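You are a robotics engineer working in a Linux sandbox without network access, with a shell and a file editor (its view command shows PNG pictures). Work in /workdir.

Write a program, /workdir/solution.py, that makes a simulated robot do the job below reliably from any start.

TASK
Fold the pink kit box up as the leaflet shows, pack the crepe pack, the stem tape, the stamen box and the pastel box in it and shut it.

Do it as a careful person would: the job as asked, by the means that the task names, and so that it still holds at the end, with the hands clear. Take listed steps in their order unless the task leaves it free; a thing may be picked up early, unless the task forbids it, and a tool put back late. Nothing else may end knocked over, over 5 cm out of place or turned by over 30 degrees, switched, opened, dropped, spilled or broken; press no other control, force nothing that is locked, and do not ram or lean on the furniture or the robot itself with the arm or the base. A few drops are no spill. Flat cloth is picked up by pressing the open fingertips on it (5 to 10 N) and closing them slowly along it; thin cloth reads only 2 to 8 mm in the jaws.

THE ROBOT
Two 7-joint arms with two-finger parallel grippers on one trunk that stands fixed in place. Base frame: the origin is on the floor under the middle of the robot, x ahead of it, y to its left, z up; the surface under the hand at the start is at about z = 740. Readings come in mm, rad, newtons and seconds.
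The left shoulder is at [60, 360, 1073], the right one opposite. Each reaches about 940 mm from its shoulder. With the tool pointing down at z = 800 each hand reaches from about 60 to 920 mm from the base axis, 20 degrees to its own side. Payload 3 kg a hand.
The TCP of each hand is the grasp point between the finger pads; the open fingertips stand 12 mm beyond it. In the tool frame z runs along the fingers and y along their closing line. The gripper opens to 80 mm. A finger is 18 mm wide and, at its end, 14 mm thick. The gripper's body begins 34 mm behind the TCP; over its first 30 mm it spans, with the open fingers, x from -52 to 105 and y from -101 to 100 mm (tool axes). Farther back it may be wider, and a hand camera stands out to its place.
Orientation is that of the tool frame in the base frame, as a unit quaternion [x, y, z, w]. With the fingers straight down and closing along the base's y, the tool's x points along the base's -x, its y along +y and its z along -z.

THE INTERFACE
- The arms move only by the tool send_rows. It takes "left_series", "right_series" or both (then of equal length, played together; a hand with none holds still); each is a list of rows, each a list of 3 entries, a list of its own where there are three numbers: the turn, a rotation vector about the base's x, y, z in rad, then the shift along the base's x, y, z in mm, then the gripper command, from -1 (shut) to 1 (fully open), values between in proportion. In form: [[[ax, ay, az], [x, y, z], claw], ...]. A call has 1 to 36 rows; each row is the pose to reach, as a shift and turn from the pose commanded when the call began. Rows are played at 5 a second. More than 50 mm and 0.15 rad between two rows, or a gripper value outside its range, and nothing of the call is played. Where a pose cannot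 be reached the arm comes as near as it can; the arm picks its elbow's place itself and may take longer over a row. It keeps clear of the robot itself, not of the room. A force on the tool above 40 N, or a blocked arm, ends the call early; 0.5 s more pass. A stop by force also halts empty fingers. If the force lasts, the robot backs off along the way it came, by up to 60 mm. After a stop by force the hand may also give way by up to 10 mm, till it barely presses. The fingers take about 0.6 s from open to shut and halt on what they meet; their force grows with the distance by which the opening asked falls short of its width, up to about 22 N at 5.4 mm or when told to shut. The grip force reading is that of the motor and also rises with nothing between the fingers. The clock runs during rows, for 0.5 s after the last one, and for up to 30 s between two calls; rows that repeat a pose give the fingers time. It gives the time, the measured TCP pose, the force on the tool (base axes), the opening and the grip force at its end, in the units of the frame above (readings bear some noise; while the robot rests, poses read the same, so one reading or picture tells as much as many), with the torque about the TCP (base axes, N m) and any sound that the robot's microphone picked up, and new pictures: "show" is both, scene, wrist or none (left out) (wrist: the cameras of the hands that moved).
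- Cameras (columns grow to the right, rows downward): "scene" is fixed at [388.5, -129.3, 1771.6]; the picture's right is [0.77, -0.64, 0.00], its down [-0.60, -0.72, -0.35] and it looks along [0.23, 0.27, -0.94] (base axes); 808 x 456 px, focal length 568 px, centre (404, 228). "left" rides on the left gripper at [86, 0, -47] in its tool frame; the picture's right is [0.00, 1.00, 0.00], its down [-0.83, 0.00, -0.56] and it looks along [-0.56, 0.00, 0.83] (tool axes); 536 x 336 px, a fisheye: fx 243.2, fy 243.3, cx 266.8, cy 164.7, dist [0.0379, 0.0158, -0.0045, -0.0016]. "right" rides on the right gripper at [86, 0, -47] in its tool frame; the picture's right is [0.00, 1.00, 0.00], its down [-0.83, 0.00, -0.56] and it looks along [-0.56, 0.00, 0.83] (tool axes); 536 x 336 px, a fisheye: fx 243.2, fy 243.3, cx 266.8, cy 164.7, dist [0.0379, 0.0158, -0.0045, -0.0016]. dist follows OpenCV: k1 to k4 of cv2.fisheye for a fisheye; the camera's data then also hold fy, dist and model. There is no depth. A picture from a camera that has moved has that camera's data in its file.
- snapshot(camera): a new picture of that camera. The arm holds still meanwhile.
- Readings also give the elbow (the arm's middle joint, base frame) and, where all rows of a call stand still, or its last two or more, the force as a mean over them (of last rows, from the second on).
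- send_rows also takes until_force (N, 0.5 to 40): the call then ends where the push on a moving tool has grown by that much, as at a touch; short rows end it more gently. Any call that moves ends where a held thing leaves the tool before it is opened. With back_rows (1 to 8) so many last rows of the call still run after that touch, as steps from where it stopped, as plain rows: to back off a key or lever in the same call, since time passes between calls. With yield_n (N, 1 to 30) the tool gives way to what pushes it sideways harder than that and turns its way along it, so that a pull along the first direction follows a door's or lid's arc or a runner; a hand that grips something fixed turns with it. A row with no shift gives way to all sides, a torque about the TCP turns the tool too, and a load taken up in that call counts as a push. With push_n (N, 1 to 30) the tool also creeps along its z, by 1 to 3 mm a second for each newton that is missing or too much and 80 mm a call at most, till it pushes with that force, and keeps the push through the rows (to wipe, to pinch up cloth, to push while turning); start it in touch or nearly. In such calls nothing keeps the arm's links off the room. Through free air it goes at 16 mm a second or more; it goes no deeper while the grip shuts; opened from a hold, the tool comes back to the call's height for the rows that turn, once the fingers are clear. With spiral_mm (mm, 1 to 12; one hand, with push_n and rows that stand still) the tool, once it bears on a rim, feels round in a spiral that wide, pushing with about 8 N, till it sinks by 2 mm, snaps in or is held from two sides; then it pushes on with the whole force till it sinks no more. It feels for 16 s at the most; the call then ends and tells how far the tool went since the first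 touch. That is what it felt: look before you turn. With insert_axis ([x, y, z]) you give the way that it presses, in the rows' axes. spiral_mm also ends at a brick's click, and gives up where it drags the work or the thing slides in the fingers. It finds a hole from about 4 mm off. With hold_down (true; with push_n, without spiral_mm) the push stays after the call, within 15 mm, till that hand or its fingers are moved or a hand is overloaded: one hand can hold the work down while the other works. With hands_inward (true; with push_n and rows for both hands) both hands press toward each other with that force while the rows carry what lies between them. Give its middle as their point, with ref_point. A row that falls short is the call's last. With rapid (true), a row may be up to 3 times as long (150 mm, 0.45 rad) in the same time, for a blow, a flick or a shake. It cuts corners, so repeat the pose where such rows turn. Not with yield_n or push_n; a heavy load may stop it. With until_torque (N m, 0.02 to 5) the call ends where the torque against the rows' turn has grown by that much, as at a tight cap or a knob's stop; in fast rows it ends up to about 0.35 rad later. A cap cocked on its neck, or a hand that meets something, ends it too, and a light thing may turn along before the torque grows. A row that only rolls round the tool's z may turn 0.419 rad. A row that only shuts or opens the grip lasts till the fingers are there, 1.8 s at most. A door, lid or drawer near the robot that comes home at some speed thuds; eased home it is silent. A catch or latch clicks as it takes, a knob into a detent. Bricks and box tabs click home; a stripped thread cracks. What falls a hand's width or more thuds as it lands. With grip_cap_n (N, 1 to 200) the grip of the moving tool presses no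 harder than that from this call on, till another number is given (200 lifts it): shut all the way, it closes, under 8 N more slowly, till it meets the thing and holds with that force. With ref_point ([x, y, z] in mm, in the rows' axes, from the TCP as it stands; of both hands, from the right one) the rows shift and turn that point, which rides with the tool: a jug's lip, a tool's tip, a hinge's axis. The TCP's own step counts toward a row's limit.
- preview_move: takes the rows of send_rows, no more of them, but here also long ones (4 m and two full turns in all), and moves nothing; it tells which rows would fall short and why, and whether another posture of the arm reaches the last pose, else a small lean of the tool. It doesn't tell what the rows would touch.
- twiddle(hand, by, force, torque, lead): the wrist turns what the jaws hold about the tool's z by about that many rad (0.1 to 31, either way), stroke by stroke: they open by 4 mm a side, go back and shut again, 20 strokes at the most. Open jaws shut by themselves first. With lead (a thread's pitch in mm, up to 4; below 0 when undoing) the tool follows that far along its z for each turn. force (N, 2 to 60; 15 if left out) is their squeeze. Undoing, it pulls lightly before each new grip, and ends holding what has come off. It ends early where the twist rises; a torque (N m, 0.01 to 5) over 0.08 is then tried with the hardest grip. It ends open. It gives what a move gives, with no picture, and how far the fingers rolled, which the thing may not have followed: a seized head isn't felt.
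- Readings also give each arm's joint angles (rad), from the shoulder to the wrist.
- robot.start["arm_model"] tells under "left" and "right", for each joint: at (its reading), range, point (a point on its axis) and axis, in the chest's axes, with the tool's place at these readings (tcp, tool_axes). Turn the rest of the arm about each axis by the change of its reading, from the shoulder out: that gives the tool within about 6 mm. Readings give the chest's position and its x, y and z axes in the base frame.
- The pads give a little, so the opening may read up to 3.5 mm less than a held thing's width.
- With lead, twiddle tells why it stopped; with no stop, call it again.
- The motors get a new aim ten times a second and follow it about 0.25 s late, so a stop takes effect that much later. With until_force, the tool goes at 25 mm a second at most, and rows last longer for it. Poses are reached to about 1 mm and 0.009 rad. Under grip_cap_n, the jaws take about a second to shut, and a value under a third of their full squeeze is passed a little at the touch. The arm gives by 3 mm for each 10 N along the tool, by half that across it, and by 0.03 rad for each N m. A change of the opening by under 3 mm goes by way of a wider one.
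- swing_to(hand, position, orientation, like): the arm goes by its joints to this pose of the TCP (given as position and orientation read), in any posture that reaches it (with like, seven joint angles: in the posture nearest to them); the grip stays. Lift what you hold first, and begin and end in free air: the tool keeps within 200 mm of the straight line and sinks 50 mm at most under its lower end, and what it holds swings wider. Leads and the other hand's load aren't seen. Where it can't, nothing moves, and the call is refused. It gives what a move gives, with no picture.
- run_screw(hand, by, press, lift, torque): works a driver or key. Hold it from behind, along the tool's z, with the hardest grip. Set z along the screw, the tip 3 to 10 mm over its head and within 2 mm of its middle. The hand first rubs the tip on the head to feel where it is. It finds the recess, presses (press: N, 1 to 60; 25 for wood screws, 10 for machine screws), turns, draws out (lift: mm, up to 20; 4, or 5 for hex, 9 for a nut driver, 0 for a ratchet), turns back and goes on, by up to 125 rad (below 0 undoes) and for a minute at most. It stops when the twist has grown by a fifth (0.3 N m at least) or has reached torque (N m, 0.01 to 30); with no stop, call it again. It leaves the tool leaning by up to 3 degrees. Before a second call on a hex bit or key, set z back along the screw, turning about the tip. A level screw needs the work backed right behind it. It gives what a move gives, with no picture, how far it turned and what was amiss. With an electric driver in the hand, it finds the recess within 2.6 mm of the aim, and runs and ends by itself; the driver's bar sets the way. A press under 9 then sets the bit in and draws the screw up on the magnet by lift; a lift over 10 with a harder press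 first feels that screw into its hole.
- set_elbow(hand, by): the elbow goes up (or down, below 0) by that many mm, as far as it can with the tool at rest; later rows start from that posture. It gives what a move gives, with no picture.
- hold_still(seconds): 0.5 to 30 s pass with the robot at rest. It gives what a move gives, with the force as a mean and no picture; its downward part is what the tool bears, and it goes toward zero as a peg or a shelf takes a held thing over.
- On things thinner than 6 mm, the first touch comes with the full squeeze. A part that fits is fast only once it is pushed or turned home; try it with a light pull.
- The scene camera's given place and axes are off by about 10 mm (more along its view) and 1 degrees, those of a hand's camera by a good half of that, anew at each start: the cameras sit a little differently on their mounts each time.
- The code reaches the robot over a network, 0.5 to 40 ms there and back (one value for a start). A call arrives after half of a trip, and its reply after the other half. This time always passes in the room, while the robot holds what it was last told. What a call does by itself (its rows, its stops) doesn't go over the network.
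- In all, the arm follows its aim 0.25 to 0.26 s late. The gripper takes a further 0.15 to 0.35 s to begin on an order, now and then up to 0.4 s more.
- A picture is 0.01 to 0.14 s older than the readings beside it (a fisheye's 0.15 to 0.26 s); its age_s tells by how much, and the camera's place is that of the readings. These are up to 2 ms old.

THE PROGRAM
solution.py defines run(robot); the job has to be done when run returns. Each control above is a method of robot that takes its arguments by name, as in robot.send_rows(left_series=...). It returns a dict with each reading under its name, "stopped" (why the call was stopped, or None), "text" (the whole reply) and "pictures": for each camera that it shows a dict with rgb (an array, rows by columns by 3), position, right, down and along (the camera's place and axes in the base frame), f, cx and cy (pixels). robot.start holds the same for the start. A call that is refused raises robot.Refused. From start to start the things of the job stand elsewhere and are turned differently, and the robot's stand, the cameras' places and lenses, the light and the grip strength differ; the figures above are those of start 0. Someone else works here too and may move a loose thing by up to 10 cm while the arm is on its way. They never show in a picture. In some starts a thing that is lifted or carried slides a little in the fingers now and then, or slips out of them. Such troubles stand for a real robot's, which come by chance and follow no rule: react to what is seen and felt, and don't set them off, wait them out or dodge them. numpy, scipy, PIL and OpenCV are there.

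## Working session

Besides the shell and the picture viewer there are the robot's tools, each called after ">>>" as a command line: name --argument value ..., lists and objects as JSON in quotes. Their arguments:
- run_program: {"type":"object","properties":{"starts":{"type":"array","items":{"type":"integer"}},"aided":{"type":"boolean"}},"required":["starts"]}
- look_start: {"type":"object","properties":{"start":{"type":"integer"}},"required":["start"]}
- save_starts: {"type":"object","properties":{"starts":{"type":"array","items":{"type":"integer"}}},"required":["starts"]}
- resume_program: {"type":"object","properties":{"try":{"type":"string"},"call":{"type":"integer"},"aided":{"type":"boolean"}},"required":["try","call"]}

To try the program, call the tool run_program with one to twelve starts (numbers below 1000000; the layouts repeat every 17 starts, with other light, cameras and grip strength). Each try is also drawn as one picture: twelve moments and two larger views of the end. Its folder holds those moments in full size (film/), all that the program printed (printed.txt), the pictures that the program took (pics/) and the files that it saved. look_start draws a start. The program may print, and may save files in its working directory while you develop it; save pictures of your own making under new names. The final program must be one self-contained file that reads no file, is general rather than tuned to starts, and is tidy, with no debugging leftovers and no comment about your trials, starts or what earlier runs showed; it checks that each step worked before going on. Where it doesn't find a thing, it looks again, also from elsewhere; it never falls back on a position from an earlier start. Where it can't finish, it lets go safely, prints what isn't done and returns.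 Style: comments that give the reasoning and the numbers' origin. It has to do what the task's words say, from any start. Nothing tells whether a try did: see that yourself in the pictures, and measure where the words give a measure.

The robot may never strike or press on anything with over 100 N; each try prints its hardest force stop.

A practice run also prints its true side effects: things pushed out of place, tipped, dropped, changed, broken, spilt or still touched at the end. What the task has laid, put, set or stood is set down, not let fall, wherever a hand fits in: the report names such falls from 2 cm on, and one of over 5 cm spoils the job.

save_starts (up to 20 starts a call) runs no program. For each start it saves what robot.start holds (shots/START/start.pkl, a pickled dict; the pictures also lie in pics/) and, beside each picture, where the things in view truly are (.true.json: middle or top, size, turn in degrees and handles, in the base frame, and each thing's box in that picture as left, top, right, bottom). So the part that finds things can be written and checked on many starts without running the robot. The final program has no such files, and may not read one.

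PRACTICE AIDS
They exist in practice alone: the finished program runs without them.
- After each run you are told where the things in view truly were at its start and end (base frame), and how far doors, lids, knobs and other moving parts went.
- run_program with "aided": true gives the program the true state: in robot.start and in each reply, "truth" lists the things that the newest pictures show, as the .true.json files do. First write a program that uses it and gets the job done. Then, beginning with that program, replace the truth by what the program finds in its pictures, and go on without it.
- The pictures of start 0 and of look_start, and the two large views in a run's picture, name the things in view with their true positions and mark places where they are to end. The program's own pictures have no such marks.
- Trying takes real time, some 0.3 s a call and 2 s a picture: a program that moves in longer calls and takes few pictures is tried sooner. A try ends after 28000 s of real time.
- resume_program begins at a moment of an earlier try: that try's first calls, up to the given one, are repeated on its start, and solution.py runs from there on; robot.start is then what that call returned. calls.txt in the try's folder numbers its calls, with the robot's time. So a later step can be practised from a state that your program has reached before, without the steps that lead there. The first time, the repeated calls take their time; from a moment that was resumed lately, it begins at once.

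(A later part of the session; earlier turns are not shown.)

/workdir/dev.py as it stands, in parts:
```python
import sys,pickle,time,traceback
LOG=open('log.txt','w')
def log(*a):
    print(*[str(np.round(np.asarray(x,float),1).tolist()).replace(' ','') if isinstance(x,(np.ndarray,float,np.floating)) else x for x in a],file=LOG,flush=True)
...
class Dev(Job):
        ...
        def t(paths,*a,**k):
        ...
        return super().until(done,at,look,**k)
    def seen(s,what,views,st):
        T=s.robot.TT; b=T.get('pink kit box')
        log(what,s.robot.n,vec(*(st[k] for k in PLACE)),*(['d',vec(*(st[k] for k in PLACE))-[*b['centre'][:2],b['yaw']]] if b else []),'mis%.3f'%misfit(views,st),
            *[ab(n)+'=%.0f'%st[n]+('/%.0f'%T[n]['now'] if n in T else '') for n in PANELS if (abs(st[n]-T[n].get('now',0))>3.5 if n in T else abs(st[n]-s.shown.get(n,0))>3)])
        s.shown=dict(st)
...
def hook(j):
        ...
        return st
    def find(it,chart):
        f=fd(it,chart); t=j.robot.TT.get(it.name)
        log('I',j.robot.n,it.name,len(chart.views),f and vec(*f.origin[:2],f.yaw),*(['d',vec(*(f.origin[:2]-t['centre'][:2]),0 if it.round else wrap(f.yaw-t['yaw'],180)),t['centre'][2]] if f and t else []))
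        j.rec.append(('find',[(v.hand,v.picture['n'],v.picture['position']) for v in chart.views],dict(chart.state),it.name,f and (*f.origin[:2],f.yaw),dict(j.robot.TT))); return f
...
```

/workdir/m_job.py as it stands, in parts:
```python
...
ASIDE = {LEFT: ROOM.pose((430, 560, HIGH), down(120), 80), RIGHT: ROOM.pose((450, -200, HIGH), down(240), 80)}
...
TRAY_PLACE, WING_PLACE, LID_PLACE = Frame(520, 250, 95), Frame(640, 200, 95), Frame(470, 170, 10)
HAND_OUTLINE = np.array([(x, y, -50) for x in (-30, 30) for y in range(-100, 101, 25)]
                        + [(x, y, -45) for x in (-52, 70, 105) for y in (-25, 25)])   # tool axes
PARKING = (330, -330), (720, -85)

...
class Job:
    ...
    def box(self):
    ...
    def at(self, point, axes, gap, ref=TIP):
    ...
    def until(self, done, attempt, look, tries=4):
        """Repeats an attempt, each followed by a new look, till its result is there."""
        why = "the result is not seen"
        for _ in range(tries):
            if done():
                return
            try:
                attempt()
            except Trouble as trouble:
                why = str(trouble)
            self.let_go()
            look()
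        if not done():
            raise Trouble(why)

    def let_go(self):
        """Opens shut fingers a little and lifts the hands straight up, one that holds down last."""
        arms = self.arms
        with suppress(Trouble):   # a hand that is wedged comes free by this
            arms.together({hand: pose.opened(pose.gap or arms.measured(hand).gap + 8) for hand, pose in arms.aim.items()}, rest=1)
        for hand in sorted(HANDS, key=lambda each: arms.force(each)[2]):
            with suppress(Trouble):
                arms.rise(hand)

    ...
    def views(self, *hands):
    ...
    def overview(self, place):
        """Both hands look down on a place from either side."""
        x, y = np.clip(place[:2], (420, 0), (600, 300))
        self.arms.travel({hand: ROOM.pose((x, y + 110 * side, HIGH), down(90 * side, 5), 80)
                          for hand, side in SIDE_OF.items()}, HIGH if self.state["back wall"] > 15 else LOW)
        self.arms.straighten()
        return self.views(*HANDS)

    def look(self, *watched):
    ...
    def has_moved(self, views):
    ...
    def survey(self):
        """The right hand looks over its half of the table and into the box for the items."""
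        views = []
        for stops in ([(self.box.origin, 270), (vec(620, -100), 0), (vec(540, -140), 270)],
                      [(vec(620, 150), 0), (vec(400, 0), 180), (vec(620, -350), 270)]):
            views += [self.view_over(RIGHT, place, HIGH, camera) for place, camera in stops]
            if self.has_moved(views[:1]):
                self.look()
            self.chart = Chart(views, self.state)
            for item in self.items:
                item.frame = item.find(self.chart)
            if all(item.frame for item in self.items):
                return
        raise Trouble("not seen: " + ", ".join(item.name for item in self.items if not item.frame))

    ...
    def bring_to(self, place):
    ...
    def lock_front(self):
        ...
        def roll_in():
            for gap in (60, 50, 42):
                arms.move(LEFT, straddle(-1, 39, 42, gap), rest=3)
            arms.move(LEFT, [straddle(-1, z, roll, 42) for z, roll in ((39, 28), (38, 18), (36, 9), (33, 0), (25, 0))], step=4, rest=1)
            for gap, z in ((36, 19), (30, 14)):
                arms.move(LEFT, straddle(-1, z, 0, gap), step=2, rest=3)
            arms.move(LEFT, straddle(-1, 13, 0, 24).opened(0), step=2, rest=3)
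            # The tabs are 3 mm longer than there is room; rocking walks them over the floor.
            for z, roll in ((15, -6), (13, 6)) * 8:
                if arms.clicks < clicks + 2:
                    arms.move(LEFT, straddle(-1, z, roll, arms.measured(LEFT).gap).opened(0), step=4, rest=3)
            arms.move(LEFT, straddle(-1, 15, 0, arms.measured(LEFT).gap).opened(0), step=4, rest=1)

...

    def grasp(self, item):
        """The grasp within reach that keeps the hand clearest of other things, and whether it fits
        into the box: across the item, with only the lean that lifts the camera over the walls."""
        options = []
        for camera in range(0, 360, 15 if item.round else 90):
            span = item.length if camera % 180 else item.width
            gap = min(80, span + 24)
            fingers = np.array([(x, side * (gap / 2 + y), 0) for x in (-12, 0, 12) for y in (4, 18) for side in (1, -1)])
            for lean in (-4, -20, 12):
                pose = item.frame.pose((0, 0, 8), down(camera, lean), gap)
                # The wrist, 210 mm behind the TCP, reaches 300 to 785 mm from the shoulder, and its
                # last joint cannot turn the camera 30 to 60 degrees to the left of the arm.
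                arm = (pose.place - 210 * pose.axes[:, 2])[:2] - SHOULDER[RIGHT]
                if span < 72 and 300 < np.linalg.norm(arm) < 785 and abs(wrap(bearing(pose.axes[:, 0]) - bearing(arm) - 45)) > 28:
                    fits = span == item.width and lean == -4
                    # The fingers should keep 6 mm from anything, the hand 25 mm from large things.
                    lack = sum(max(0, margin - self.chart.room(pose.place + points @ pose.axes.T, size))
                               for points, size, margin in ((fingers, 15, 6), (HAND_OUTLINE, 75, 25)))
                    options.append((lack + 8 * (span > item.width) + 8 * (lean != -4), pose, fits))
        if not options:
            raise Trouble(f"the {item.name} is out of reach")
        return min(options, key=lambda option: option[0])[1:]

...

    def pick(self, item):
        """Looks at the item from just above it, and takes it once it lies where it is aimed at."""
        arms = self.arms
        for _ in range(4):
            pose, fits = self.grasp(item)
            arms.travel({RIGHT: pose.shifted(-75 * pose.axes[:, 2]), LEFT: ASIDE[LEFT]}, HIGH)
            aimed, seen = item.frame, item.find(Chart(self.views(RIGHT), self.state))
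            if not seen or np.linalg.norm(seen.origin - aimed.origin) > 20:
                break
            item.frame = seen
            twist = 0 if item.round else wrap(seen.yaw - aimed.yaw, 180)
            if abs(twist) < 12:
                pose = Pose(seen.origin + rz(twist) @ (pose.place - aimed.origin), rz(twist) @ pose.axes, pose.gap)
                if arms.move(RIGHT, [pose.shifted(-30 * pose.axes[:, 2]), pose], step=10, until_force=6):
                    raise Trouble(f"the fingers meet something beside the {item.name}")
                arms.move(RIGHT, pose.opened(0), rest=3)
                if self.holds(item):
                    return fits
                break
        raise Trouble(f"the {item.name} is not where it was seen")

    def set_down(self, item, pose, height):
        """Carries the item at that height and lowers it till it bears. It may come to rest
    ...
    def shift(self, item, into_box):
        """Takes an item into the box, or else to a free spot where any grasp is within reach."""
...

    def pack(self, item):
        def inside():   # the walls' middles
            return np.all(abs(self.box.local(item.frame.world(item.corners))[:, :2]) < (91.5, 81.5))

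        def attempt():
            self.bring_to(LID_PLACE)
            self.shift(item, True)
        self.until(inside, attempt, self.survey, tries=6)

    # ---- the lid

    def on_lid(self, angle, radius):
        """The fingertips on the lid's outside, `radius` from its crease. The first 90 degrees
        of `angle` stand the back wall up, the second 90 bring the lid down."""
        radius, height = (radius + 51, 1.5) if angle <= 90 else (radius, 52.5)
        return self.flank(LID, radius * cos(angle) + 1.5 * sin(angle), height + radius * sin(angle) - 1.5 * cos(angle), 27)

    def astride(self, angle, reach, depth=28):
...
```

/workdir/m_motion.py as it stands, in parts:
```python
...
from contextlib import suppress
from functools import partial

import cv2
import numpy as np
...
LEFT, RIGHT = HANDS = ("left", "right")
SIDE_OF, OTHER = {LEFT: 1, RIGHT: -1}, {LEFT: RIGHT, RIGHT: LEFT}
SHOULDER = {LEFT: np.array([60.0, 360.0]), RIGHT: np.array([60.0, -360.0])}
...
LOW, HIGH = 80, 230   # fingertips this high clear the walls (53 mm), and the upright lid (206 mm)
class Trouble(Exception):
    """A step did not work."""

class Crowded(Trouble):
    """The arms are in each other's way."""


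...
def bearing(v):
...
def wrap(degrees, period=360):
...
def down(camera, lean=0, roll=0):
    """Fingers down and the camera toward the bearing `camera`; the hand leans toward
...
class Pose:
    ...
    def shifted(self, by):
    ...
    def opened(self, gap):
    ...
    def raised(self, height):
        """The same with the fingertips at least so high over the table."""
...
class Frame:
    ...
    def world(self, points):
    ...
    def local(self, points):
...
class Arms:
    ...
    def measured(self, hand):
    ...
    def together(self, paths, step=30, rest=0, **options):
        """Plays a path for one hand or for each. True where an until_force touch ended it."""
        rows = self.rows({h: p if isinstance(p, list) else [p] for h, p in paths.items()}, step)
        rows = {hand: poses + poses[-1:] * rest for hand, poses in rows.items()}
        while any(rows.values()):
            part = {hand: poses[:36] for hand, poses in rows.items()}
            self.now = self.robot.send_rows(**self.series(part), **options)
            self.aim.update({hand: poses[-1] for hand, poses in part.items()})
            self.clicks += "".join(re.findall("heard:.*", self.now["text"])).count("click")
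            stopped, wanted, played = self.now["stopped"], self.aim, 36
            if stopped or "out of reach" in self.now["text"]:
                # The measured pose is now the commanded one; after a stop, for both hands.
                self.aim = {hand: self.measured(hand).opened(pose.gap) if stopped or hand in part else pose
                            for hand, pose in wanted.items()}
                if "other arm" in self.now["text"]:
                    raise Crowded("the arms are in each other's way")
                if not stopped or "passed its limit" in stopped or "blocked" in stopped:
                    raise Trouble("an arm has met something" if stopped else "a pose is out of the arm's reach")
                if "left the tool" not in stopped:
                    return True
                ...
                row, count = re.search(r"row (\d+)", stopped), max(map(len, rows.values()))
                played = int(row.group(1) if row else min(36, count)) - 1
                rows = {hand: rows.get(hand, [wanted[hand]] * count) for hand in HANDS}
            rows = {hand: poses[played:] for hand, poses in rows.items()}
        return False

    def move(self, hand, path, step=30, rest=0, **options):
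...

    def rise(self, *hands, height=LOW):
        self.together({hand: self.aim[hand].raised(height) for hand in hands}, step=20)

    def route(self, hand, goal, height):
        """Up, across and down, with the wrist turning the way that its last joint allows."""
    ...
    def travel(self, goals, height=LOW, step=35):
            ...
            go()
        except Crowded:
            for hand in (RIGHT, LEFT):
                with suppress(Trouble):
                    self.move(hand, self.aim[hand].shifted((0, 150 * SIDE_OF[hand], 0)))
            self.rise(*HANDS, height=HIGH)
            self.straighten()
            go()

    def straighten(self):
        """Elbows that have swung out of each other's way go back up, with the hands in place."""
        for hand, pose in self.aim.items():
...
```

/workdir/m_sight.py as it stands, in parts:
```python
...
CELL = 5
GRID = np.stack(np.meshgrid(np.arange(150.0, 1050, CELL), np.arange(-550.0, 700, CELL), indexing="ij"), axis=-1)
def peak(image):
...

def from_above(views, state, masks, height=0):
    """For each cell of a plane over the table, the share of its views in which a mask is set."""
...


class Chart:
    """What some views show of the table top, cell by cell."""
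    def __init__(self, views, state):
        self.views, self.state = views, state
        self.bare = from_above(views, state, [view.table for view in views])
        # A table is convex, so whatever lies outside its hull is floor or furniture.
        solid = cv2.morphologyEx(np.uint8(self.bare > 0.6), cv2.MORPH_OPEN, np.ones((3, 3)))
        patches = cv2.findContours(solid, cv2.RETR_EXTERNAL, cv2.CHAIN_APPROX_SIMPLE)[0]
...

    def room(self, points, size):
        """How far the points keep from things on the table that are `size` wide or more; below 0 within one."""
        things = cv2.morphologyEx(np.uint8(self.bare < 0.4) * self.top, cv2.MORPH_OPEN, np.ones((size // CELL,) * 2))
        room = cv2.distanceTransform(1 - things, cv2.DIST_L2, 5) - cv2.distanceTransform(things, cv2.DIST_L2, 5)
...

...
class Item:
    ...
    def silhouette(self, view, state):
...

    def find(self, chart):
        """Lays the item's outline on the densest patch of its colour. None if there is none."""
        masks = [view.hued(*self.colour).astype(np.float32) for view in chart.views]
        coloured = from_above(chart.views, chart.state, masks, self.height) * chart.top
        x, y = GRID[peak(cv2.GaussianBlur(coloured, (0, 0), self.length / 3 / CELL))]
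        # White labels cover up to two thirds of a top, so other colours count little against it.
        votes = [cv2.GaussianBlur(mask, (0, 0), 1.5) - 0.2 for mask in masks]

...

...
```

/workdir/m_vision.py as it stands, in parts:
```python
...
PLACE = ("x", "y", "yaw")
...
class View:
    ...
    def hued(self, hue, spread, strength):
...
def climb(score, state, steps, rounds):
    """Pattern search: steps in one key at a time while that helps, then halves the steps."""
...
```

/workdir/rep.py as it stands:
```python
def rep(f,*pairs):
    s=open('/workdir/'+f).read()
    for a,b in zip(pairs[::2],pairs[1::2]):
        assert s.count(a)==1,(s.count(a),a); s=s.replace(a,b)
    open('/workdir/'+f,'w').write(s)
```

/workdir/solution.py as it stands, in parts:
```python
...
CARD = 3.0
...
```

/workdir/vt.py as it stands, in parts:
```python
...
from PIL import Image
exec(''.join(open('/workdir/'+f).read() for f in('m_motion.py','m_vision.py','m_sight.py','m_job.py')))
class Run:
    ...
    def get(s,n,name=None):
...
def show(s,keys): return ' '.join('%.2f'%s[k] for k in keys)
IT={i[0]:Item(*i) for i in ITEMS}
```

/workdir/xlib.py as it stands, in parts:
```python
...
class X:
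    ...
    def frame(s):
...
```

View /workdir/v/a.png

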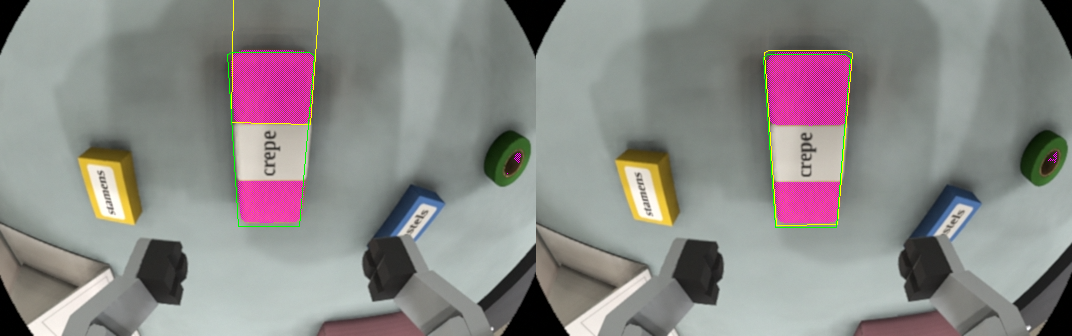

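```bash
cd /workdir && python - <<'E'
from rep import rep
rep('m_sight.py',
'''        x, y = GRID[peak(cv2.GaussianBlur(coloured, (0, 0), self.length / 3 / CELL))]
''','''        densest = GRID[peak(cv2.GaussianBlur(coloured, (0, 0), self.length / 3 / CELL))]
        near = np.linalg.norm(GRID - densest, axis=-1) < self.length   # a label may part the colour
        x, y = np.average(GRID[near], axis=0, weights=coloured[near] + 1e-6)
''')
rep('m_motion.py',
'''class Crowded(Trouble):
    """The arms are in each other's way."""''','''class OutOfReach(Trouble):
    """A joint is at its end, or the arms are in each other's way."""''',
'''                if "other arm" in self.now["text"]:
                    raise Crowded("the arms are in each other's way")
                if not stopped or "passed its limit" in stopped or "blocked" in stopped:
                    raise Trouble("an arm has met something" if stopped else "a pose is out of the arm's reach")
''','''                if "out of reach" in self.now["text"] or "other arm" in stopped:
                    raise OutOfReach("a pose is out of an arm's reach")
                if "passed its limit" in stopped or "blocked" in stopped:
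                    raise Trouble("an arm has met something")
''',
'''                played = int(row.group(1) if row else min(36, count)) - 1
                rows = {hand: rows.get(hand, [wanted[hand]] * count) for hand in HANDS}
            rows = {hand: poses[played:] for hand, poses in rows.items()}
''','''                played = min(int(row.group(1)) if row else 36, count) - 1
                rows = self.rows({hand: rows.get(hand, [wanted[hand]] * count)[played:] for hand in HANDS}, step)
            else:
                rows = {hand: poses[36:] for hand, poses in rows.items()}
''',
'stopped, wanted, played = self.now["stopped"], self.aim, 36','stopped, wanted = self.now["stopped"], self.aim',
'''        except Crowded:
            for hand in (RIGHT, LEFT):
                with suppress(Trouble):
                    self.move(hand, self.aim[hand].shifted((0, 150 * SIDE_OF[hand], 0)))
            self.rise(*HANDS, height=HIGH)
''','''        except OutOfReach:   # the arms part, and start anew from their usual posture
            for hand in (RIGHT, LEFT):
                clear = self.aim[hand].raised(LOW)
                apart = clear.shifted((0, 150 * SIDE_OF[hand], 0))
                for pose in (clear, apart, apart.raised(HIGH)):
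                    with suppress(Trouble):
                        self.move(hand, pose)
''',
'''    def rise(self, *hands, height=LOW):
        self.together({hand: self.aim[hand].raised(height) for hand in hands}, step=20)

''','',
'''"""Elbows that have swung out of each other's way go back up, with the hands in place."""''',
'''"""Elbows drift on the way, till a shoulder joint is at its end. This brings them back up."""''')
rep('m_job.py',
'                arms.rise(hand)','                arms.move(hand, arms.aim[hand].raised(LOW), step=20)',
'''            except Trouble as trouble:
                why''','''            except (Trouble, self.robot.Refused) as trouble:
                why''',
'''            if self.has_moved(views[:1]):
''','''            self.arms.straighten()
            if self.has_moved(views[:1]):
''',
'((15, -6), (13, 6)) * 8','((15, -6), (13, 6)) * 14',
'PARKING = (330, -330)','PARKING = (430, -330)')
E
python - <<'E'
from vt import *
import glob
errs={}
for d in sorted(glob.glob('runs/04[23]*')):
    r=Run(d[5:])
    for rec in r.rec:
        if rec[0]=='find' and (len(rec[1])==1 or rec[1][-1][1]<60):
            vs,st,name,f,T=r.get(rec[1][-1][1],rec[3])
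            g=IT[name].find(Chart(vs,st)); t=T[name]
            e=(np.linalg.norm(g.origin[:2]-t['centre'][:2]),0 if IT[name].round else abs(wrap(g.yaw-t['yaw'],180))) if g else (99,99)
            errs.setdefault((name,len(vs)),[]).append(e)
for k,v in errs.items(): print(k,len(v),np.round(np.max(v,0),1))
E
```

```text
('crepe pack', 3) 13 [2.5 2. ]
('pastel box', 3) 13 [2.2 2.2]
('stamen box', 3) 13 [2.7 2.5]
('stem tape', 3) 13 [2.6 0. ]
('crepe pack', 1) 12 [73.7  2.2]
('pastel box', 1) 13 [2.6 2. ]
('stamen box', 1) 11 [1.9 3. ]
('stem tape', 1) 11 [2.2 0. ]
```

```bash
cd /workdir && python - <<'E'
from vt import *
r=Run('043_start3')
vs,st,name,f,T=r.get(461,'crepe pack'); it=IT[name]; ch=Chart(vs,st); t=T[name]
masks=[v.hued(*it.colour).astype(np.float32) for v in vs]
col=from_above(vs,st,masks,17)*ch.top
print(np.average(GRID.reshape(-1,2),axis=0,weights=col.ravel()),t['centre'],t['yaw'])
vote=cv2.GaussianBlur(masks[0],(0,0),1.5)-.2
sc=lambda s:float(np.vdot(it.silhouette(vs[0],s),vote))
print(sc({**st,**dict(zip(PLACE,f))}),sc({**st,'x':700,'y':-131,'yaw':-78}))
for yaw in range(0,180,30):
    b=climb(sc,{**st,'x':700,'y':-131,'yaw':yaw},{"x": 6, "y": 6, "yaw": 12},5); print(yaw,show(b,PLACE),sc(b))
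E
```

```text
[ 689.8434238 -184.3736952] [700.0, -131.0, 748.0] -78.0
3721.603515625 5615.81494140625
0 699.25 -133.25 -78.00 5761.720703125
30 699.25 -133.25 102.00 5761.720703125
60 699.25 -133.25 102.00 5761.720703125
90 699.25 -133.25 102.00 5761.720703125
120 699.25 -133.25 102.00 5761.720703125
150 699.25 -133.25 102.00 5761.720703125
```

```bash
cd /workdir && python - <<'E'
from vt import *
r=Run('043_start3')
vs,st,name,f,T=r.get(461,'crepe pack'); it=IT[name]; ch=Chart(vs,st)
masks=[v.hued(*it.colour).astype(np.float32) for v in vs]
col=from_above(vs,st,masks,17)
im=(np.dstack([col,ch.top*.4,ch.bare])*255).astype(np.uint8)[40:180,0:170]
im=cv2.resize(im,(408,336),interpolation=cv2.INTER_NEAREST)
a=vs[0].picture['rgb'].copy(); a[vs[0].table]=(0,0,255)
Image.fromarray(np.hstack([im,a])).save('v/a.png')
c=vs[0].colour[20:120,350:450]; print(np.median(c.real),np.median(c.imag),c.real.std(),c.imag.std())
E
```

```text
0.008815527 -0.0075461864 0.008008501 0.008519033
```

View /workdir/v/a.png

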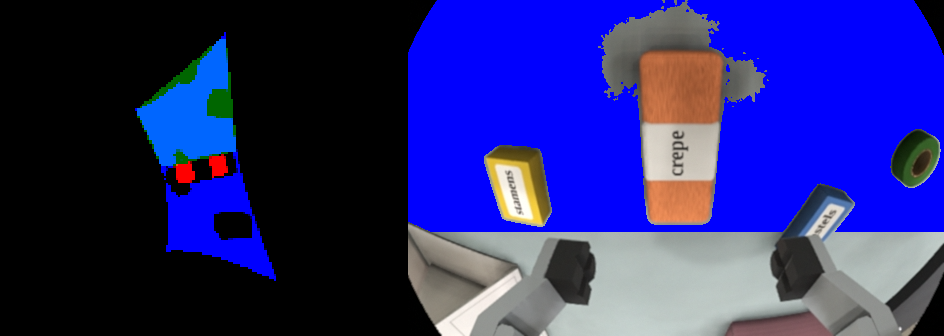

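```bash
cd /workdir && python - <<'E'
from rep import rep
rep('m_sight.py',
'''    def find(self, chart):
        """Lays the item's outline on the densest patch of its colour. None if there is none."""''',
'''    def find(self, chart, region):
        """Lays the item's outline on the region's densest patch of its colour. None if there is none."""''',
'self.height) * chart.top','self.height) * region',
'''        densest = GRID[peak(cv2.GaussianBlur(coloured, (0, 0), self.length / 3 / CELL))]
        near = np.linalg.norm(GRID - densest, axis=-1) < self.length   # a label may part the colour
''','''        densest = GRID[peak(cv2.GaussianBlur(coloured, (0, 0), self.length / 3 / CELL))]
        near = disc(densest, self.length)   # a label may part the colour
''',
'''def from_above(''','''def disc(middle, radius):
    return np.linalg.norm(GRID - middle[:2], axis=-1) < radius


def from_above(''')
rep('m_job.py','item.find(self.chart)','item.find(self.chart, self.chart.top)',
'''            aimed, seen = item.frame, item.find(Chart(self.views(RIGHT), self.state))
''','''            aimed = item.frame
            seen = item.find(Chart(self.views(RIGHT), self.state), disc(aimed.origin, item.length))
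''')
rep('dev.py','def find(it,chart):\n        f=fd(it,chart)','def find(it,chart,region):\n        f=fd(it,chart,region)')
E
cat > ti.py <<'E'
from vt import *
import glob
errs={}
for d in sorted(glob.glob('runs/'+sys.argv[1]+'*')):
    r=Run(d[5:])
    for rec in r.rec:
        if rec[0]=='find':
            vs,st,name,f,T=r.get(rec[1][-1][1],rec[3]); t=T[name]; ch=Chart(vs,st)
            g=IT[name].find(ch,ch.top if len(vs)>1 else disc(np.array(t['centre']),IT[name].length))
            e=(np.linalg.norm(g.origin[:2]-t['centre'][:2]),0 if IT[name].round else abs(wrap(g.yaw-t['yaw'],180))) if g else (99,99)
            errs.setdefault((name,len(vs),t['centre'][2]>749.5),[]).append(e)
for k,v in sorted(errs.items()): print(k,len(v),np.round(np.max(v,0),1))
E
python ti.py '04[23]'
```

```text
('crepe pack', 1, False) 12 [3.2 1. ]
('crepe pack', 3, False) 15 [2.5 2. ]
('crepe pack', 3, True) 40 [5.1 3.5]
('pastel box', 1, False) 13 [2.6 2. ]
('pastel box', 3, False) 27 [2.9 3. ]
('pastel box', 3, True) 28 [3.  2.5]
('stamen box', 1, False) 11 [1.9 3. ]
('stamen box', 3, False) 38 [2.7 2.5]
('stamen box', 3, True) 17 [2.8 4.2]
('stem tape', 1, False) 11 [2.2 0. ]
('stem tape', 3, False) 48 [3.1 0. ]
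('stem tape', 3, True) 7 [2.1 0. ]
```

```bash
cd /workdir && python - <<'E'
from rep import rep
rep('m_sight.py',
'''        self.bare = from_above(views, state, [view.table for view in views])
''','''        self.bare = from_above(views, state, [view.table for view in views])
        self.card = from_above(views, state, [view.pink for view in views])
''',
'''        """How far the points keep from things on the table that are `size` wide or more; below 0 within one."""
        things = cv2.morphologyEx(np.uint8(self.bare < 0.4) * self.top,''',
'''        """How far the points keep from things but the box that are `size` wide or more; below 0 within one."""
        things = cv2.morphologyEx(np.uint8(self.bare + self.card < 0.4) * self.top,''')
s=open('m_job.py').read()
a=s.index('    def grasp(self, item):'); b=s.index('    def pick(self, item):')
s=s[:a]+'''    def beside_walls(self, place):
        return self.state["front wall"] > 80 and np.linalg.norm(self.box.local(place)[:2]) < 200

    def crowding(self, pose):
        """The mm that a grasp lacks of 6 between the fingers and anything, and of 25 between
        the hand and large things."""
        fingers = [(x, side * (pose.gap / 2 + y), 0) for x in (-12, 0, 12) for y in (4, 18) for side in (1, -1)]
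        fingers, hand = (pose.place + points @ pose.axes.T for points in (np.array(fingers), HAND_OUTLINE))
        lack = max(0, 6 - self.chart.room(fingers, 15)) + max(0, 25 - self.chart.room(hand, 75))
        if self.beside_walls(pose.place):   # the fingers must all be inside them, or all outside
            beyond = np.max(abs(self.box.local(fingers)[:, :2]) - WALLS, axis=1)
            lack += 3 * max(0, 8 - max(beyond.min(), -beyond.max()))
        return lack

    def grasp(self, item):
        """The grasp within reach that keeps the hand clearest of other things, and whether it fits
        into the box: across the item, with only the lean that lifts the camera over the walls."""
        options, height = [], 8 + CARD * self.beside_walls(item.frame.origin)
        for camera, lean, play in product(range(0, 360, 15 if item.round else 90), (-4, -20, 12), (24, 12)):
            span = item.length if camera % 180 else item.width
            pose = item.frame.pose((0, 0, height), down(camera, lean), min(80, span + play))
            # The wrist, 210 mm behind the TCP, reaches 300 to 785 mm from the shoulder, and its
            # last joint cannot turn the camera 30 to 60 degrees to the left of the arm.
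            arm = (pose.place - 210 * pose.axes[:, 2])[:2] - SHOULDER[RIGHT]
            twist = wrap(bearing(pose.axes[:, 0]) - bearing(arm) - 45)
            if span < 72 and 300 < np.linalg.norm(arm) < 785 and abs(twist) > 28:
                cost = self.crowding(pose) + 8 * (span > item.width) + 8 * (lean != -4) + 2 * (play < 24)
                options.append((cost, pose, span == item.width and lean == -4))
        if not options:
            raise Trouble(f"the {item.name} is out of reach")
        return min(options, key=lambda option: option[0])[1:]

    def holds(self):
        return self.arms.measured(RIGHT).gap > 12   # no item is thinner than 16 mm

'''+s[b:]
s=s.replace('self.holds(item)','self.holds()')
open('m_job.py','w').write(s)
rep('m_job.py','''        def inside():   # the walls' middles
            return np.all(abs(self.box.local(item.frame.world(item.corners))[:, :2]) < (91.5, 81.5))
''','''        def inside():   # and out of the way of the wings and the flap
            corners = self.box.local(item.frame.world(item.corners))[:, :2]
            return np.all((corners > (-86, -70)) & (corners < (86, 82)))
''','PARKING = (430','WALLS = (91.5, 79)   # their distances from the box\'s middle\nPARKING = (430')
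rep('m_motion.py','from functools import partial\n','from functools import partial\nfrom itertools import product\n')
rep('dev.py',"    def seen(s,what","""    def set_down(s,item,pose,height):
        if item.name in DROP and height==LOW:
            x,y,c=DROP.pop(item.name); s.arms.travel({RIGHT:s.at((x,y,LOW),down(c,-4),0)},step=25); s.arms.move(RIGHT,s.arms.aim[RIGHT].opened(80),rest=3); s.arms.move(RIGHT,s.arms.aim[RIGHT].opened(0),rest=3)
        return super().set_down(item,pose,height)
    def seen(s,what""","LOG=open","DROP={}\nLOG=open")
E
python mk.py 043_start4 13; echo "DROP={'crepe pack':(28,-5,190),'pastel box':(20,-38,-90),'stamen box':(60,-50,180),'stem tape':(-20,-115,190)}" >> solution.py
```

```text
call 422
```

>>> resume_program --try "043_start4" --call 422 --aided true

```text
start 4: the program ran to its end; ended at 1276 s after 237 calls; force stops 0; side effects: kit stamens was dropped, not set down; kit crepe was dropped, not set down; crepe pack was let fall 7 cm into its place; stamen box was let fall 5 cm into its place; picture: runs/044_start4/film.png
truly, at the start (base frame, mm): pink kit box middle [597.0, 272.0, 742.0], turned 55.0 degrees; crepe pack middle [772.0, -125.0, 748.0], turned 99.0 degrees; pink kit box inside top [595.0, 273.0, 743.0], turned 55.0 degrees; stem tape middle [620.0, -99.0, 748.0], turned 132.0 degrees; stamen box middle [503.0, -174.0, 748.0], turned -55.0 degrees; pastel box middle [557.0, 10.0, 748.0], turned 133.0 degrees; pink kit box back wall middle [509.0, 334.0, 742.0], turned to -0.0 degrees (shut 90.0, open 0.0); pink kit box right side middle [665.0, 368.0, 742.0], turned to -0.0 degrees (shut 90.0, open 0.0); pink kit box left side middle [529.0, 176.0, 742.0], turned to -0.0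 degrees (shut 90.0, open 0.0); pink kit box front wall middle [684.0, 210.0, 742.0], turned to -0.0 degrees (shut 90.0, open 0.0); pink kit box right back ear middle [577.0, 429.0, 742.0], turned to 0.0 degrees (shut 90.0, open 0.0); pink kit box left back ear middle [442.0, 238.0, 742.0], turned to 0.0 degrees (shut 90.0, open 0.0); pink kit box wall top middle [708.0, 193.0, 742.0], turned to 0.0 degrees (shut 90.0, open 0.0); pink kit box right front ear middle [752.0, 305.0, 742.0], turned to 0.0 degrees (shut 90.0, open 0.0); pink kit box left front ear middle [617.0, 114.0, 742.0], turned to 0.0 degrees (shut 90.0, open 0.0); pink kit box lid middle [426.0, 393.0, 741.0], turned to 0.0 degrees (shut 90.0, open 0.0)
truly, at the end (base frame, mm): pink kit box middle [470.0, 168.0, 741.0], turned 10.0 degrees; crepe pack middle [477.0, 212.0, 751.0], turned -170.0 degrees; pink kit box inside top [470.0, 170.0, 743.0], turned 10.0 degrees; stem tape middle [620.0, -99.0, 748.0], turned 132.0 degrees; stamen box middle [538.0, 131.0, 751.0], turned -170.0 degrees; pastel box middle [472.0, 145.0, 751.0], turned 101.0 degrees; pink kit box lid flap middle [420.0, 453.0, 762.0], turned to 81.0 degrees (shut 90.0, open 0.0); pink kit box right lid wing middle [529.0, 394.0, 758.0], turned to 56.9 degrees (shut 90.0, open 0.0); pink kit box lid middle [434.0, 374.0, 741.0], turned to -0.0 degrees (shut 90.0, open 0.0); pink kit box left lid wing middle [348.0, 362.0, 761.0], turned to 92.0 degrees (shut 90.0, open 0.0); pink kit box wall top middle [484.0, 91.0, 793.0], turned to 88.9 degrees (shut 90.0, open 0.0); pink kit box left front ear middle [422.0, 80.0, 767.0], turned to 89.6 degrees (shut 90.0, open 0.0); pink kit box front wall middle [484.0, 87.0, 767.0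], turned to 89.4 degrees (shut 90.0, open 0.0); pink kit box inner wall middle [483.0, 95.0, 768.0], turned to 90.3 degrees (shut 90.0, open 0.0); pink kit box back wall middle [451.0, 274.0, 741.0], turned to 0.0 degrees (shut 90.0, open 0.0); pink kit box right back ear middle [518.0, 258.0, 767.0], turned to 86.5 degrees (shut 90.0, open 0.0)
truly, parts that move: pink kit box back wall turns from 90 (shut) to 0 (open) degrees: -0 at the start, -0.5 to 1.8 on the way, 0 at the end; pink kit box right side turns from 90 (shut) to 0 (open) degrees: -0 at the start, -0 to 144.1 on the way, 89.7 at the end; pink kit box left side turns from 90 (shut) to 0 (open) degrees: -0 at the start, -0 to 144.1 on the way, 89.1 at the end; pink kit box front wall turns from 90 (shut) to 0 (open) degrees: -0 at the start, -0 to 90.5 on the way, 89.4 at the end; pink kit box right back ear turns from 90 (shut) to 0 (open) degrees: 0 at the start, -22.1 to 146.4 on the way, 86.5 at the end; pink kit box left back ear turns from 90 (shut) to 0 (open) degrees: 0 at the start, -22.2 to 147 on the way, 86.8 at the end; pink kit box wall top turns from 90 (shut) to 0 (open) degrees: 0 at the start, 0 to 149.9 on the way, 88.9 at the end; pink kit box right front ear turns from 90 (shut) to 0 (open) degrees: 0 at the start, -22.2 to 147.6 on the way, 89.6 at the end
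FAILED 15 the stamen box is not where it was seen
```

```bash
cd /workdir && grep -vE '^(J|V has|I [0-9]+ [a-z ]* 3 )' runs/044_start4/log.txt | cut -c1-110 | head -50; grep 'stamen box 3' runs/044_start4/log.txt | tail -3
```

```text
## 13 pack the crepe pack 422 t=875
I 436 crepe pack 1 [772.4,-125.0,-81.0] d [0.4,0.0,0.0] 748.0
   437 pick:1006 R [241.8,-344.9,8.6] F [1.0,1.0,0.0] g66.5 471 169 742 10 0 | f=81 fw=90 iw=95 lbe=87 lfe=90 
   438 pick:1008 R [241.9,-344.9,8.5] F [0.3,0.2,0.0] g40.8 471 169 742 10 0 | 
   440 set_down:1184 R [27.8,-4.8,80.1] F [-0.1,-0.0,-0.0] g80.0 471 169 741 10 0 | 
   441 set_down:1184 R [27.8,-4.8,80.1] F [0.0,0.1,-0.0] g0.0 471 169 741 10 0 | 
!! attempt: 442 the crepe pack has slipped out
I 459 crepe pack 1 [498.1,170.6,20.2] d [-0.9,0.6,0.2] 751.0
   460 pick:1006 R [26.0,-4.2,10.9] F [-0.6,0.0,0.7] g65.7 471 169 741 10 0 | 
   461 pick:1008 R [26.2,-4.5,10.7] F [0.0,0.1,0.1] g41.0 471 169 741 10 0 | 
   463 set_down:1021 R [15.6,41.8,10.6] F [-0.4,-0.5,-0.1] g41.0 471 169 741 10 0 | stopped in row 18 (right h
## 14 pack the pastel box 477 t=973
I 480 pastel box 1 [339.6,-89.0,90.0] d [0.6,1.0,0.0] 748.0
   481 pick:1006 R [-177.0,-230.2,8.1] F [-0.6,0.1,-0.4] g55.9 471 169 741 10 0 | 
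   482 pick:1008 R [-177.0,-230.2,7.9] F [0.2,0.1,0.0] g31.1 471 169 741 10 0 | 
   484 set_down:1184 R [19.7,-38.5,80.1] F [0.2,0.1,-0.2] g79.9 471 169 741 10 0 | 
   485 set_down:1184 R [19.7,-38.5,80.1] F [0.0,-0.2,0.1] g0.0 471 169 741 10 0 | 
!! attempt: 486 the pastel box has slipped out
I 503 pastel box 1 [496.9,154.7,-84.0] d [-2.1,17.7,2.0] 751.0
   504 pick:1006 R [22.0,-19.0,10.8] F [-0.9,0.7,-0.6] g56.0 471 169 741 10 0 | 
   505 pick:1008 R [22.6,-18.8,11.3] F [-0.2,-0.0,0.2] g31.3 471 169 741 10 0 | 
   507 set_down:1021 R [-3.5,-24.2,62.7] F [0.2,0.6,0.8] g31.3 471 169 742 10 0 | iw=93 wt=86 stopped in row 6
   509 set_down:1021 R [179.8,-394.4,8.2] F [-0.4,0.5,-0.3] g31.3 471 169 742 10 0 | fw=89 stopped in row 19 (
!! attempt: 509 the pastel box does not go down
I 526 pastel box 1 [720.3,-202.9,87.0] d [0.3,0.1,-2.0] 748.0
   527 pick:1006 R [175.6,-412.2,8.2] F [-0.3,0.3,0.8] g55.8 471 169 742 10 0 | 
   528 pick:1008 R [175.6,-412.2,8.3] F [-0.2,0.1,0.2] g31.4 471 169 742 10 0 | 
   530 set_down:1021 R [-2.8,-24.2,11.2] F [-0.3,-0.7,1.3] g31.3 471 169 741 10 0 | stopped in row 18 (right h
## 15 pack the stamen box 544 t=1097
I 547 stamen box 1 [504.0,-173.0,126.0] d [1.0,1.0,1.0] 748.0
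   548 pick:1006 R [-30.4,-342.5,7.6] F [-0.6,0.6,0.5] g59.6 471 169 741 10 0 | 
   549 pick:1008 R [-30.5,-342.4,7.7] F [-0.0,0.0,0.2] g34.3 471 169 741 10 0 | 
   551 set_down:1184 R [59.8,-49.8,80.3] F [-0.0,-0.0,-0.1] g79.7 471 169 741 10 0 | 
   552 set_down:1184 R [59.8,-49.8,80.3] F [0.0,0.1,-0.0] g0.3 471 169 741 10 0 | 
!! attempt: 553 the stamen box has slipped out
I 570 stamen box 1 [540.7,133.2,10.5] d [1.7,1.2,0.5] 751.0
   571 pick:1006 R [64.7,-48.5,55.1] F [0.6,0.5,1.1] g47.8 471 169 741 10 0 | stopped in row 5 (right hand): t
!! attempt: 571 the fingers meet something beside the stamen box
I 588 stamen box 1 [520.2,130.7,6.0] d [-18.8,-1.3,-4.0] 751.0
   589 pick:1006 R [44.1,-47.1,54.9] F [1.2,0.4,1.9] g48.0 470 169 741 10 0 | iw=92 wt=88 stopped in row 5 (ri
!! attempt: 589 the fingers meet something beside the stamen box
I 606 stamen box 1 [518.2,129.9,6.0] d [-19.8,-2.1,-4.0] 751.0
!! attempt: 606 the stamen box is not where it was seen
I 623 stamen box 1 [518.2,132.6,0.0] d [-19.8,0.6,-10.0] 751.0
   624 pick:1006 R [41.7,-45.1,54.9] F [-0.5,0.7,-0.1] g47.8 470 168 741 10 0 | iw=90 wt=89 stopped in row 5 (
!! attempt: 624 the fingers meet something beside the stamen box
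I 641 stamen box 1 [517.9,129.0,7.5] d [-20.1,-2.0,-2.5] 751.0
!! attempt: 641 the stamen box is not where it was seen
## FAILED 15 the stamen box is not where it was seen
I 620 stamen box 3 [537.8,132.8,10.5] d [-0.2,0.8,0.5] 751.0
I 638 stamen box 3 [538.2,132.3,9.0] d [0.2,1.3,-1.0] 751.0
I 655 stamen box 3 [538.2,131.3,13.5] d [0.2,0.3,3.5] 751.0
```

```bash
cd /workdir && python - <<'E'
from rep import rep
s=open('m_job.py').read()
a=s.index('    def pack(self, item):'); b=s.index('    # ---- the lid')
s=s[:a]+'''    def nudge(self, item):
        """Draws an item that has come to lie by a wall inward, with the fingertips on its top."""
        arms, inward = self.arms, self.box.origin - item.frame.origin
        inward /= np.linalg.norm(inward)
        top = self.at(self.box.local(item.frame.origin + 8 * inward) + (0, 0, item.height - 2), down(180, -4), 0)
        arms.travel({RIGHT: top.raised(LOW), LEFT: ASIDE[LEFT]})
        if arms.move(RIGHT, top, step=3, until_force=3):
            pressed = arms.aim[RIGHT].shifted((0, 0, -2))
            arms.move(RIGHT, [pressed, pressed.shifted(20 * inward)], step=2, rest=1)

    def pack(self, item):
        def inside():   # and out of the way of the wings and the flap
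            corners = self.box.local(item.frame.world(item.corners))[:, :2]
            return np.all((corners > (-86, -70)) & (corners < (86, 82)))

        def attempt():
            if np.all(abs(self.box.local(item.frame.origin)[:2]) < WALLS):
                self.nudge(item)
            else:
                self.bring_to(LID_PLACE)
                self.shift(item, True)
        self.until(inside, attempt, self.survey, tries=8)

'''+s[b:]
open('m_job.py','w').write(s)
rep('m_job.py','''        if self.beside_walls(pose.place):   # the fingers must all be inside them, or all outside
            beyond = np.max(abs(self.box.local(fingers)[:, :2]) - WALLS, axis=1)
            lack += 3 * max(0, 8 - max(beyond.min(), -beyond.max()))
''','''        if self.beside_walls(pose.place):
            lack += 3 * max(0, 8 - np.max(abs(self.box.local(fingers)[:, :2]) - WALLS, axis=1).min())
''')
E
python mk.py 043_start4 13; echo "DROP={'crepe pack':(28,25,190),'stamen box':(60,-50,180),'stem tape':(-20,-115,190)}" >> solution.py
```

```text
call 422
```

>>> resume_program --try "043_start4" --call 422 --aided true

```text
start 4: the program ran to its end; ended at 1237 s after 183 calls; force stops 0; side effects: kit stamens was dropped, not set down; kit crepe was dropped, not set down; crepe pack was let fall 7 cm into its place; stamen box was let fall 7 cm into its place; picture: runs/045_start4/film.png
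truly, at the start (base frame, mm): pink kit box middle [597.0, 272.0, 742.0], turned 55.0 degrees; crepe pack middle [772.0, -125.0, 748.0], turned 99.0 degrees; pink kit box inside top [595.0, 273.0, 743.0], turned 55.0 degrees; stem tape middle [620.0, -99.0, 748.0], turned 132.0 degrees; stamen box middle [503.0, -174.0, 748.0], turned -55.0 degrees; pastel box middle [557.0, 10.0, 748.0], turned 133.0 degrees; pink kit box back wall middle [509.0, 334.0, 742.0], turned to -0.0 degrees (shut 90.0, open 0.0); pink kit box right side middle [665.0, 368.0, 742.0], turned to -0.0 degrees (shut 90.0, open 0.0); pink kit box left side middle [529.0, 176.0, 742.0], turned to -0.0 degrees (shut 90.0, open 0.0); pink kit box front wall middle [684.0, 210.0, 742.0], turned to -0.0 degrees (shut 90.0, open 0.0); pink kit box right back ear middle [577.0, 429.0, 742.0], turned to 0.0 degrees (shut 90.0, open 0.0); pink kit box left back ear middle [442.0, 238.0, 742.0], turned to 0.0 degrees (shut 90.0, open 0.0); pink kit box wall top middle [708.0, 193.0, 742.0], turned to 0.0 degrees (shut 90.0, open 0.0); pink kit box right front ear middle [752.0, 305.0, 742.0], turned to 0.0 degrees (shut 90.0, open 0.0); pink kit box left front ear middle [617.0, 114.0, 742.0], turned to 0.0 degrees (shut 90.0, open 0.0); pink kit box lid middle [426.0, 393.0, 741.0], turned to 0.0 degrees (shut 90.0, open 0.0)
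truly, at the end (base frame, mm): pink kit box inside top [473.0, 172.0, 743.0], turned 11.0 degrees; pink kit box wall top middle [489.0, 93.0, 793.0], turned to 86.0 degrees (shut 90.0, open 0.0); pink kit box front wall middle [490.0, 90.0, 767.0], turned to 89.4 degrees (shut 90.0, open 0.0); pink kit box inner wall middle [488.0, 97.0, 768.0], turned to 93.2 degrees (shut 90.0, open 0.0); pink kit box back wall middle [458.0, 250.0, 767.0], turned to 90.5 degrees (shut 90.0, open 0.0); pink kit box left side middle [384.0, 152.0, 767.0], turned to 89.5 degrees (shut 90.0, open 0.0); pink kit box left lid wing middle [389.0, 156.0, 769.0], turned to 91.9 degrees (shut 90.0, open 0.0); pink kit box lid middle [473.0, 175.0, 789.0], turned to 92.0 degrees (shut 90.0, open 0.0); pink kit box right side middle [564.0, 188.0, 767.0], turned to 89.5 degrees (shut 90.0, open 0.0)
truly, parts that move: pink kit box back wall turns from 90 (shut) to 0 (open) degrees: -0 at the start, -0.3 to 90.5 on the way, 90.5 at the end; pink kit box right side turns from 90 (shut) to 0 (open) degrees: -0 at the start, -0 to 89.7 on the way, 89.5 at the end; pink kit box left side turns from 90 (shut) to 0 (open) degrees: -0 at the start, -0 to 89.5 on the way, 89.5 at the end; pink kit box front wall turns from 90 (shut) to 0 (open) degrees: -0 at the start, -0 to 89.9 on the way, 89.4 at the end; pink kit box right back ear turns from 90 (shut) to 0 (open) degrees: 0 at the start, 0 to 90 on the way, 90 at the end; pink kit box left back ear turns from 90 (shut) to 0 (open) degrees: 0 at the start, 0 to 90 on the way, 90 at the end; pink kit box wall top turns from 90 (shut) to 0 (open) degrees: 0 at the start, 0 to 86 on the way, 86 at the end; pink kit box right front ear turns from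 90 (shut) to 0 (open) degrees: 0 at the start, 0 to 0 on the way, 0 at the end
```

```bash
cd /workdir && grep -E '^(##|!! a|.*nudge)|^I [0-9]+ [a-z ]* 3 ' runs/045_start4/log.txt | awk '/^I/{k=$3; split($6,p,","); key=int(substr(p[1],2)/6)" "int(p[2]/6); if(last[k]==key) next; last[k]=key} {print}' | cut -c1-90 | head -60
```

```text
## 13 pack the crepe pack 422 t=875
I 433 crepe pack 3 [774.6,-124.3,-81.0] d [2.6,0.7,0.0] 748.0
I 433 pastel box 3 [338.1,-89.3,90.0] d [-0.9,0.7,0.0] 748.0
I 433 stamen box 3 [504.2,-173.1,-57.0] d [1.2,0.9,-2.0] 748.0
I 433 stem tape 3 [620.1,-98.6,12.0] d [0.1,0.4,0.0] 748.0
!! attempt: 442 the crepe pack has slipped out
I 456 crepe pack 3 [493.3,201.3,22.5] d [-0.7,2.3,1.5] 751.0
## 14 pack the pastel box 456 t=931
I 477 crepe pack 3 [493.3,204.0,15.0] d [-0.7,5.0,-6.0] 751.0
I 477 pastel box 3 [474.6,145.5,99.0] d [1.6,1.5,-1.0] 761.0
I 477 stamen box 3 [504.6,-174.7,-54.8] d [1.6,-0.7,0.2] 748.0
## 15 pack the stamen box 477 t=966
!! attempt: 486 the stamen box has slipped out
I 500 pastel box 3 [473.9,144.6,-78.0] d [0.9,0.6,2.0] 761.0
I 500 stamen box 3 [541.3,133.5,12.0] d [2.3,1.5,1.0] 751.0
   502 nudge:1046 R [55.7,-43.6,20.7] F [-0.1,0.3,0.6] g0.0 471 169 741 10 0 | stopped in 
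   503 nudge:1048 R [40.5,-31.1,20.6] F [-0.3,-1.9,5.4] g0.0 469 171 741 10 0 | 
I 517 crepe pack 3 [490.3,210.3,12.0] d [-1.7,9.3,-9.0] 751.0
I 517 stamen box 3 [528.8,140.6,9.0] d [0.8,1.6,-2.0] 751.0
## 16 pack the stem tape 517 t=1038
!! attempt: 526 the stem tape has slipped out
I 540 crepe pack 3 [490.6,208.7,15.0] d [-1.4,7.7,-6.0] 751.0
I 540 stem tape 3 [473.4,54.4,-15.0] d [0.4,0.4,0.0] 748.0
I 561 crepe pack 3 [490.1,210.9,12.0] d [-1.9,9.9,-9.0] 751.0
I 561 stem tape 3 [420.6,146.0,-6.0] d [-0.4,1.0,0.0] 751.0
## 17 shut the lid 561 t=1115
## DONE 601 t=1231
```

```bash
cd /workdir && python mk.py
```

```text
(no output)
```

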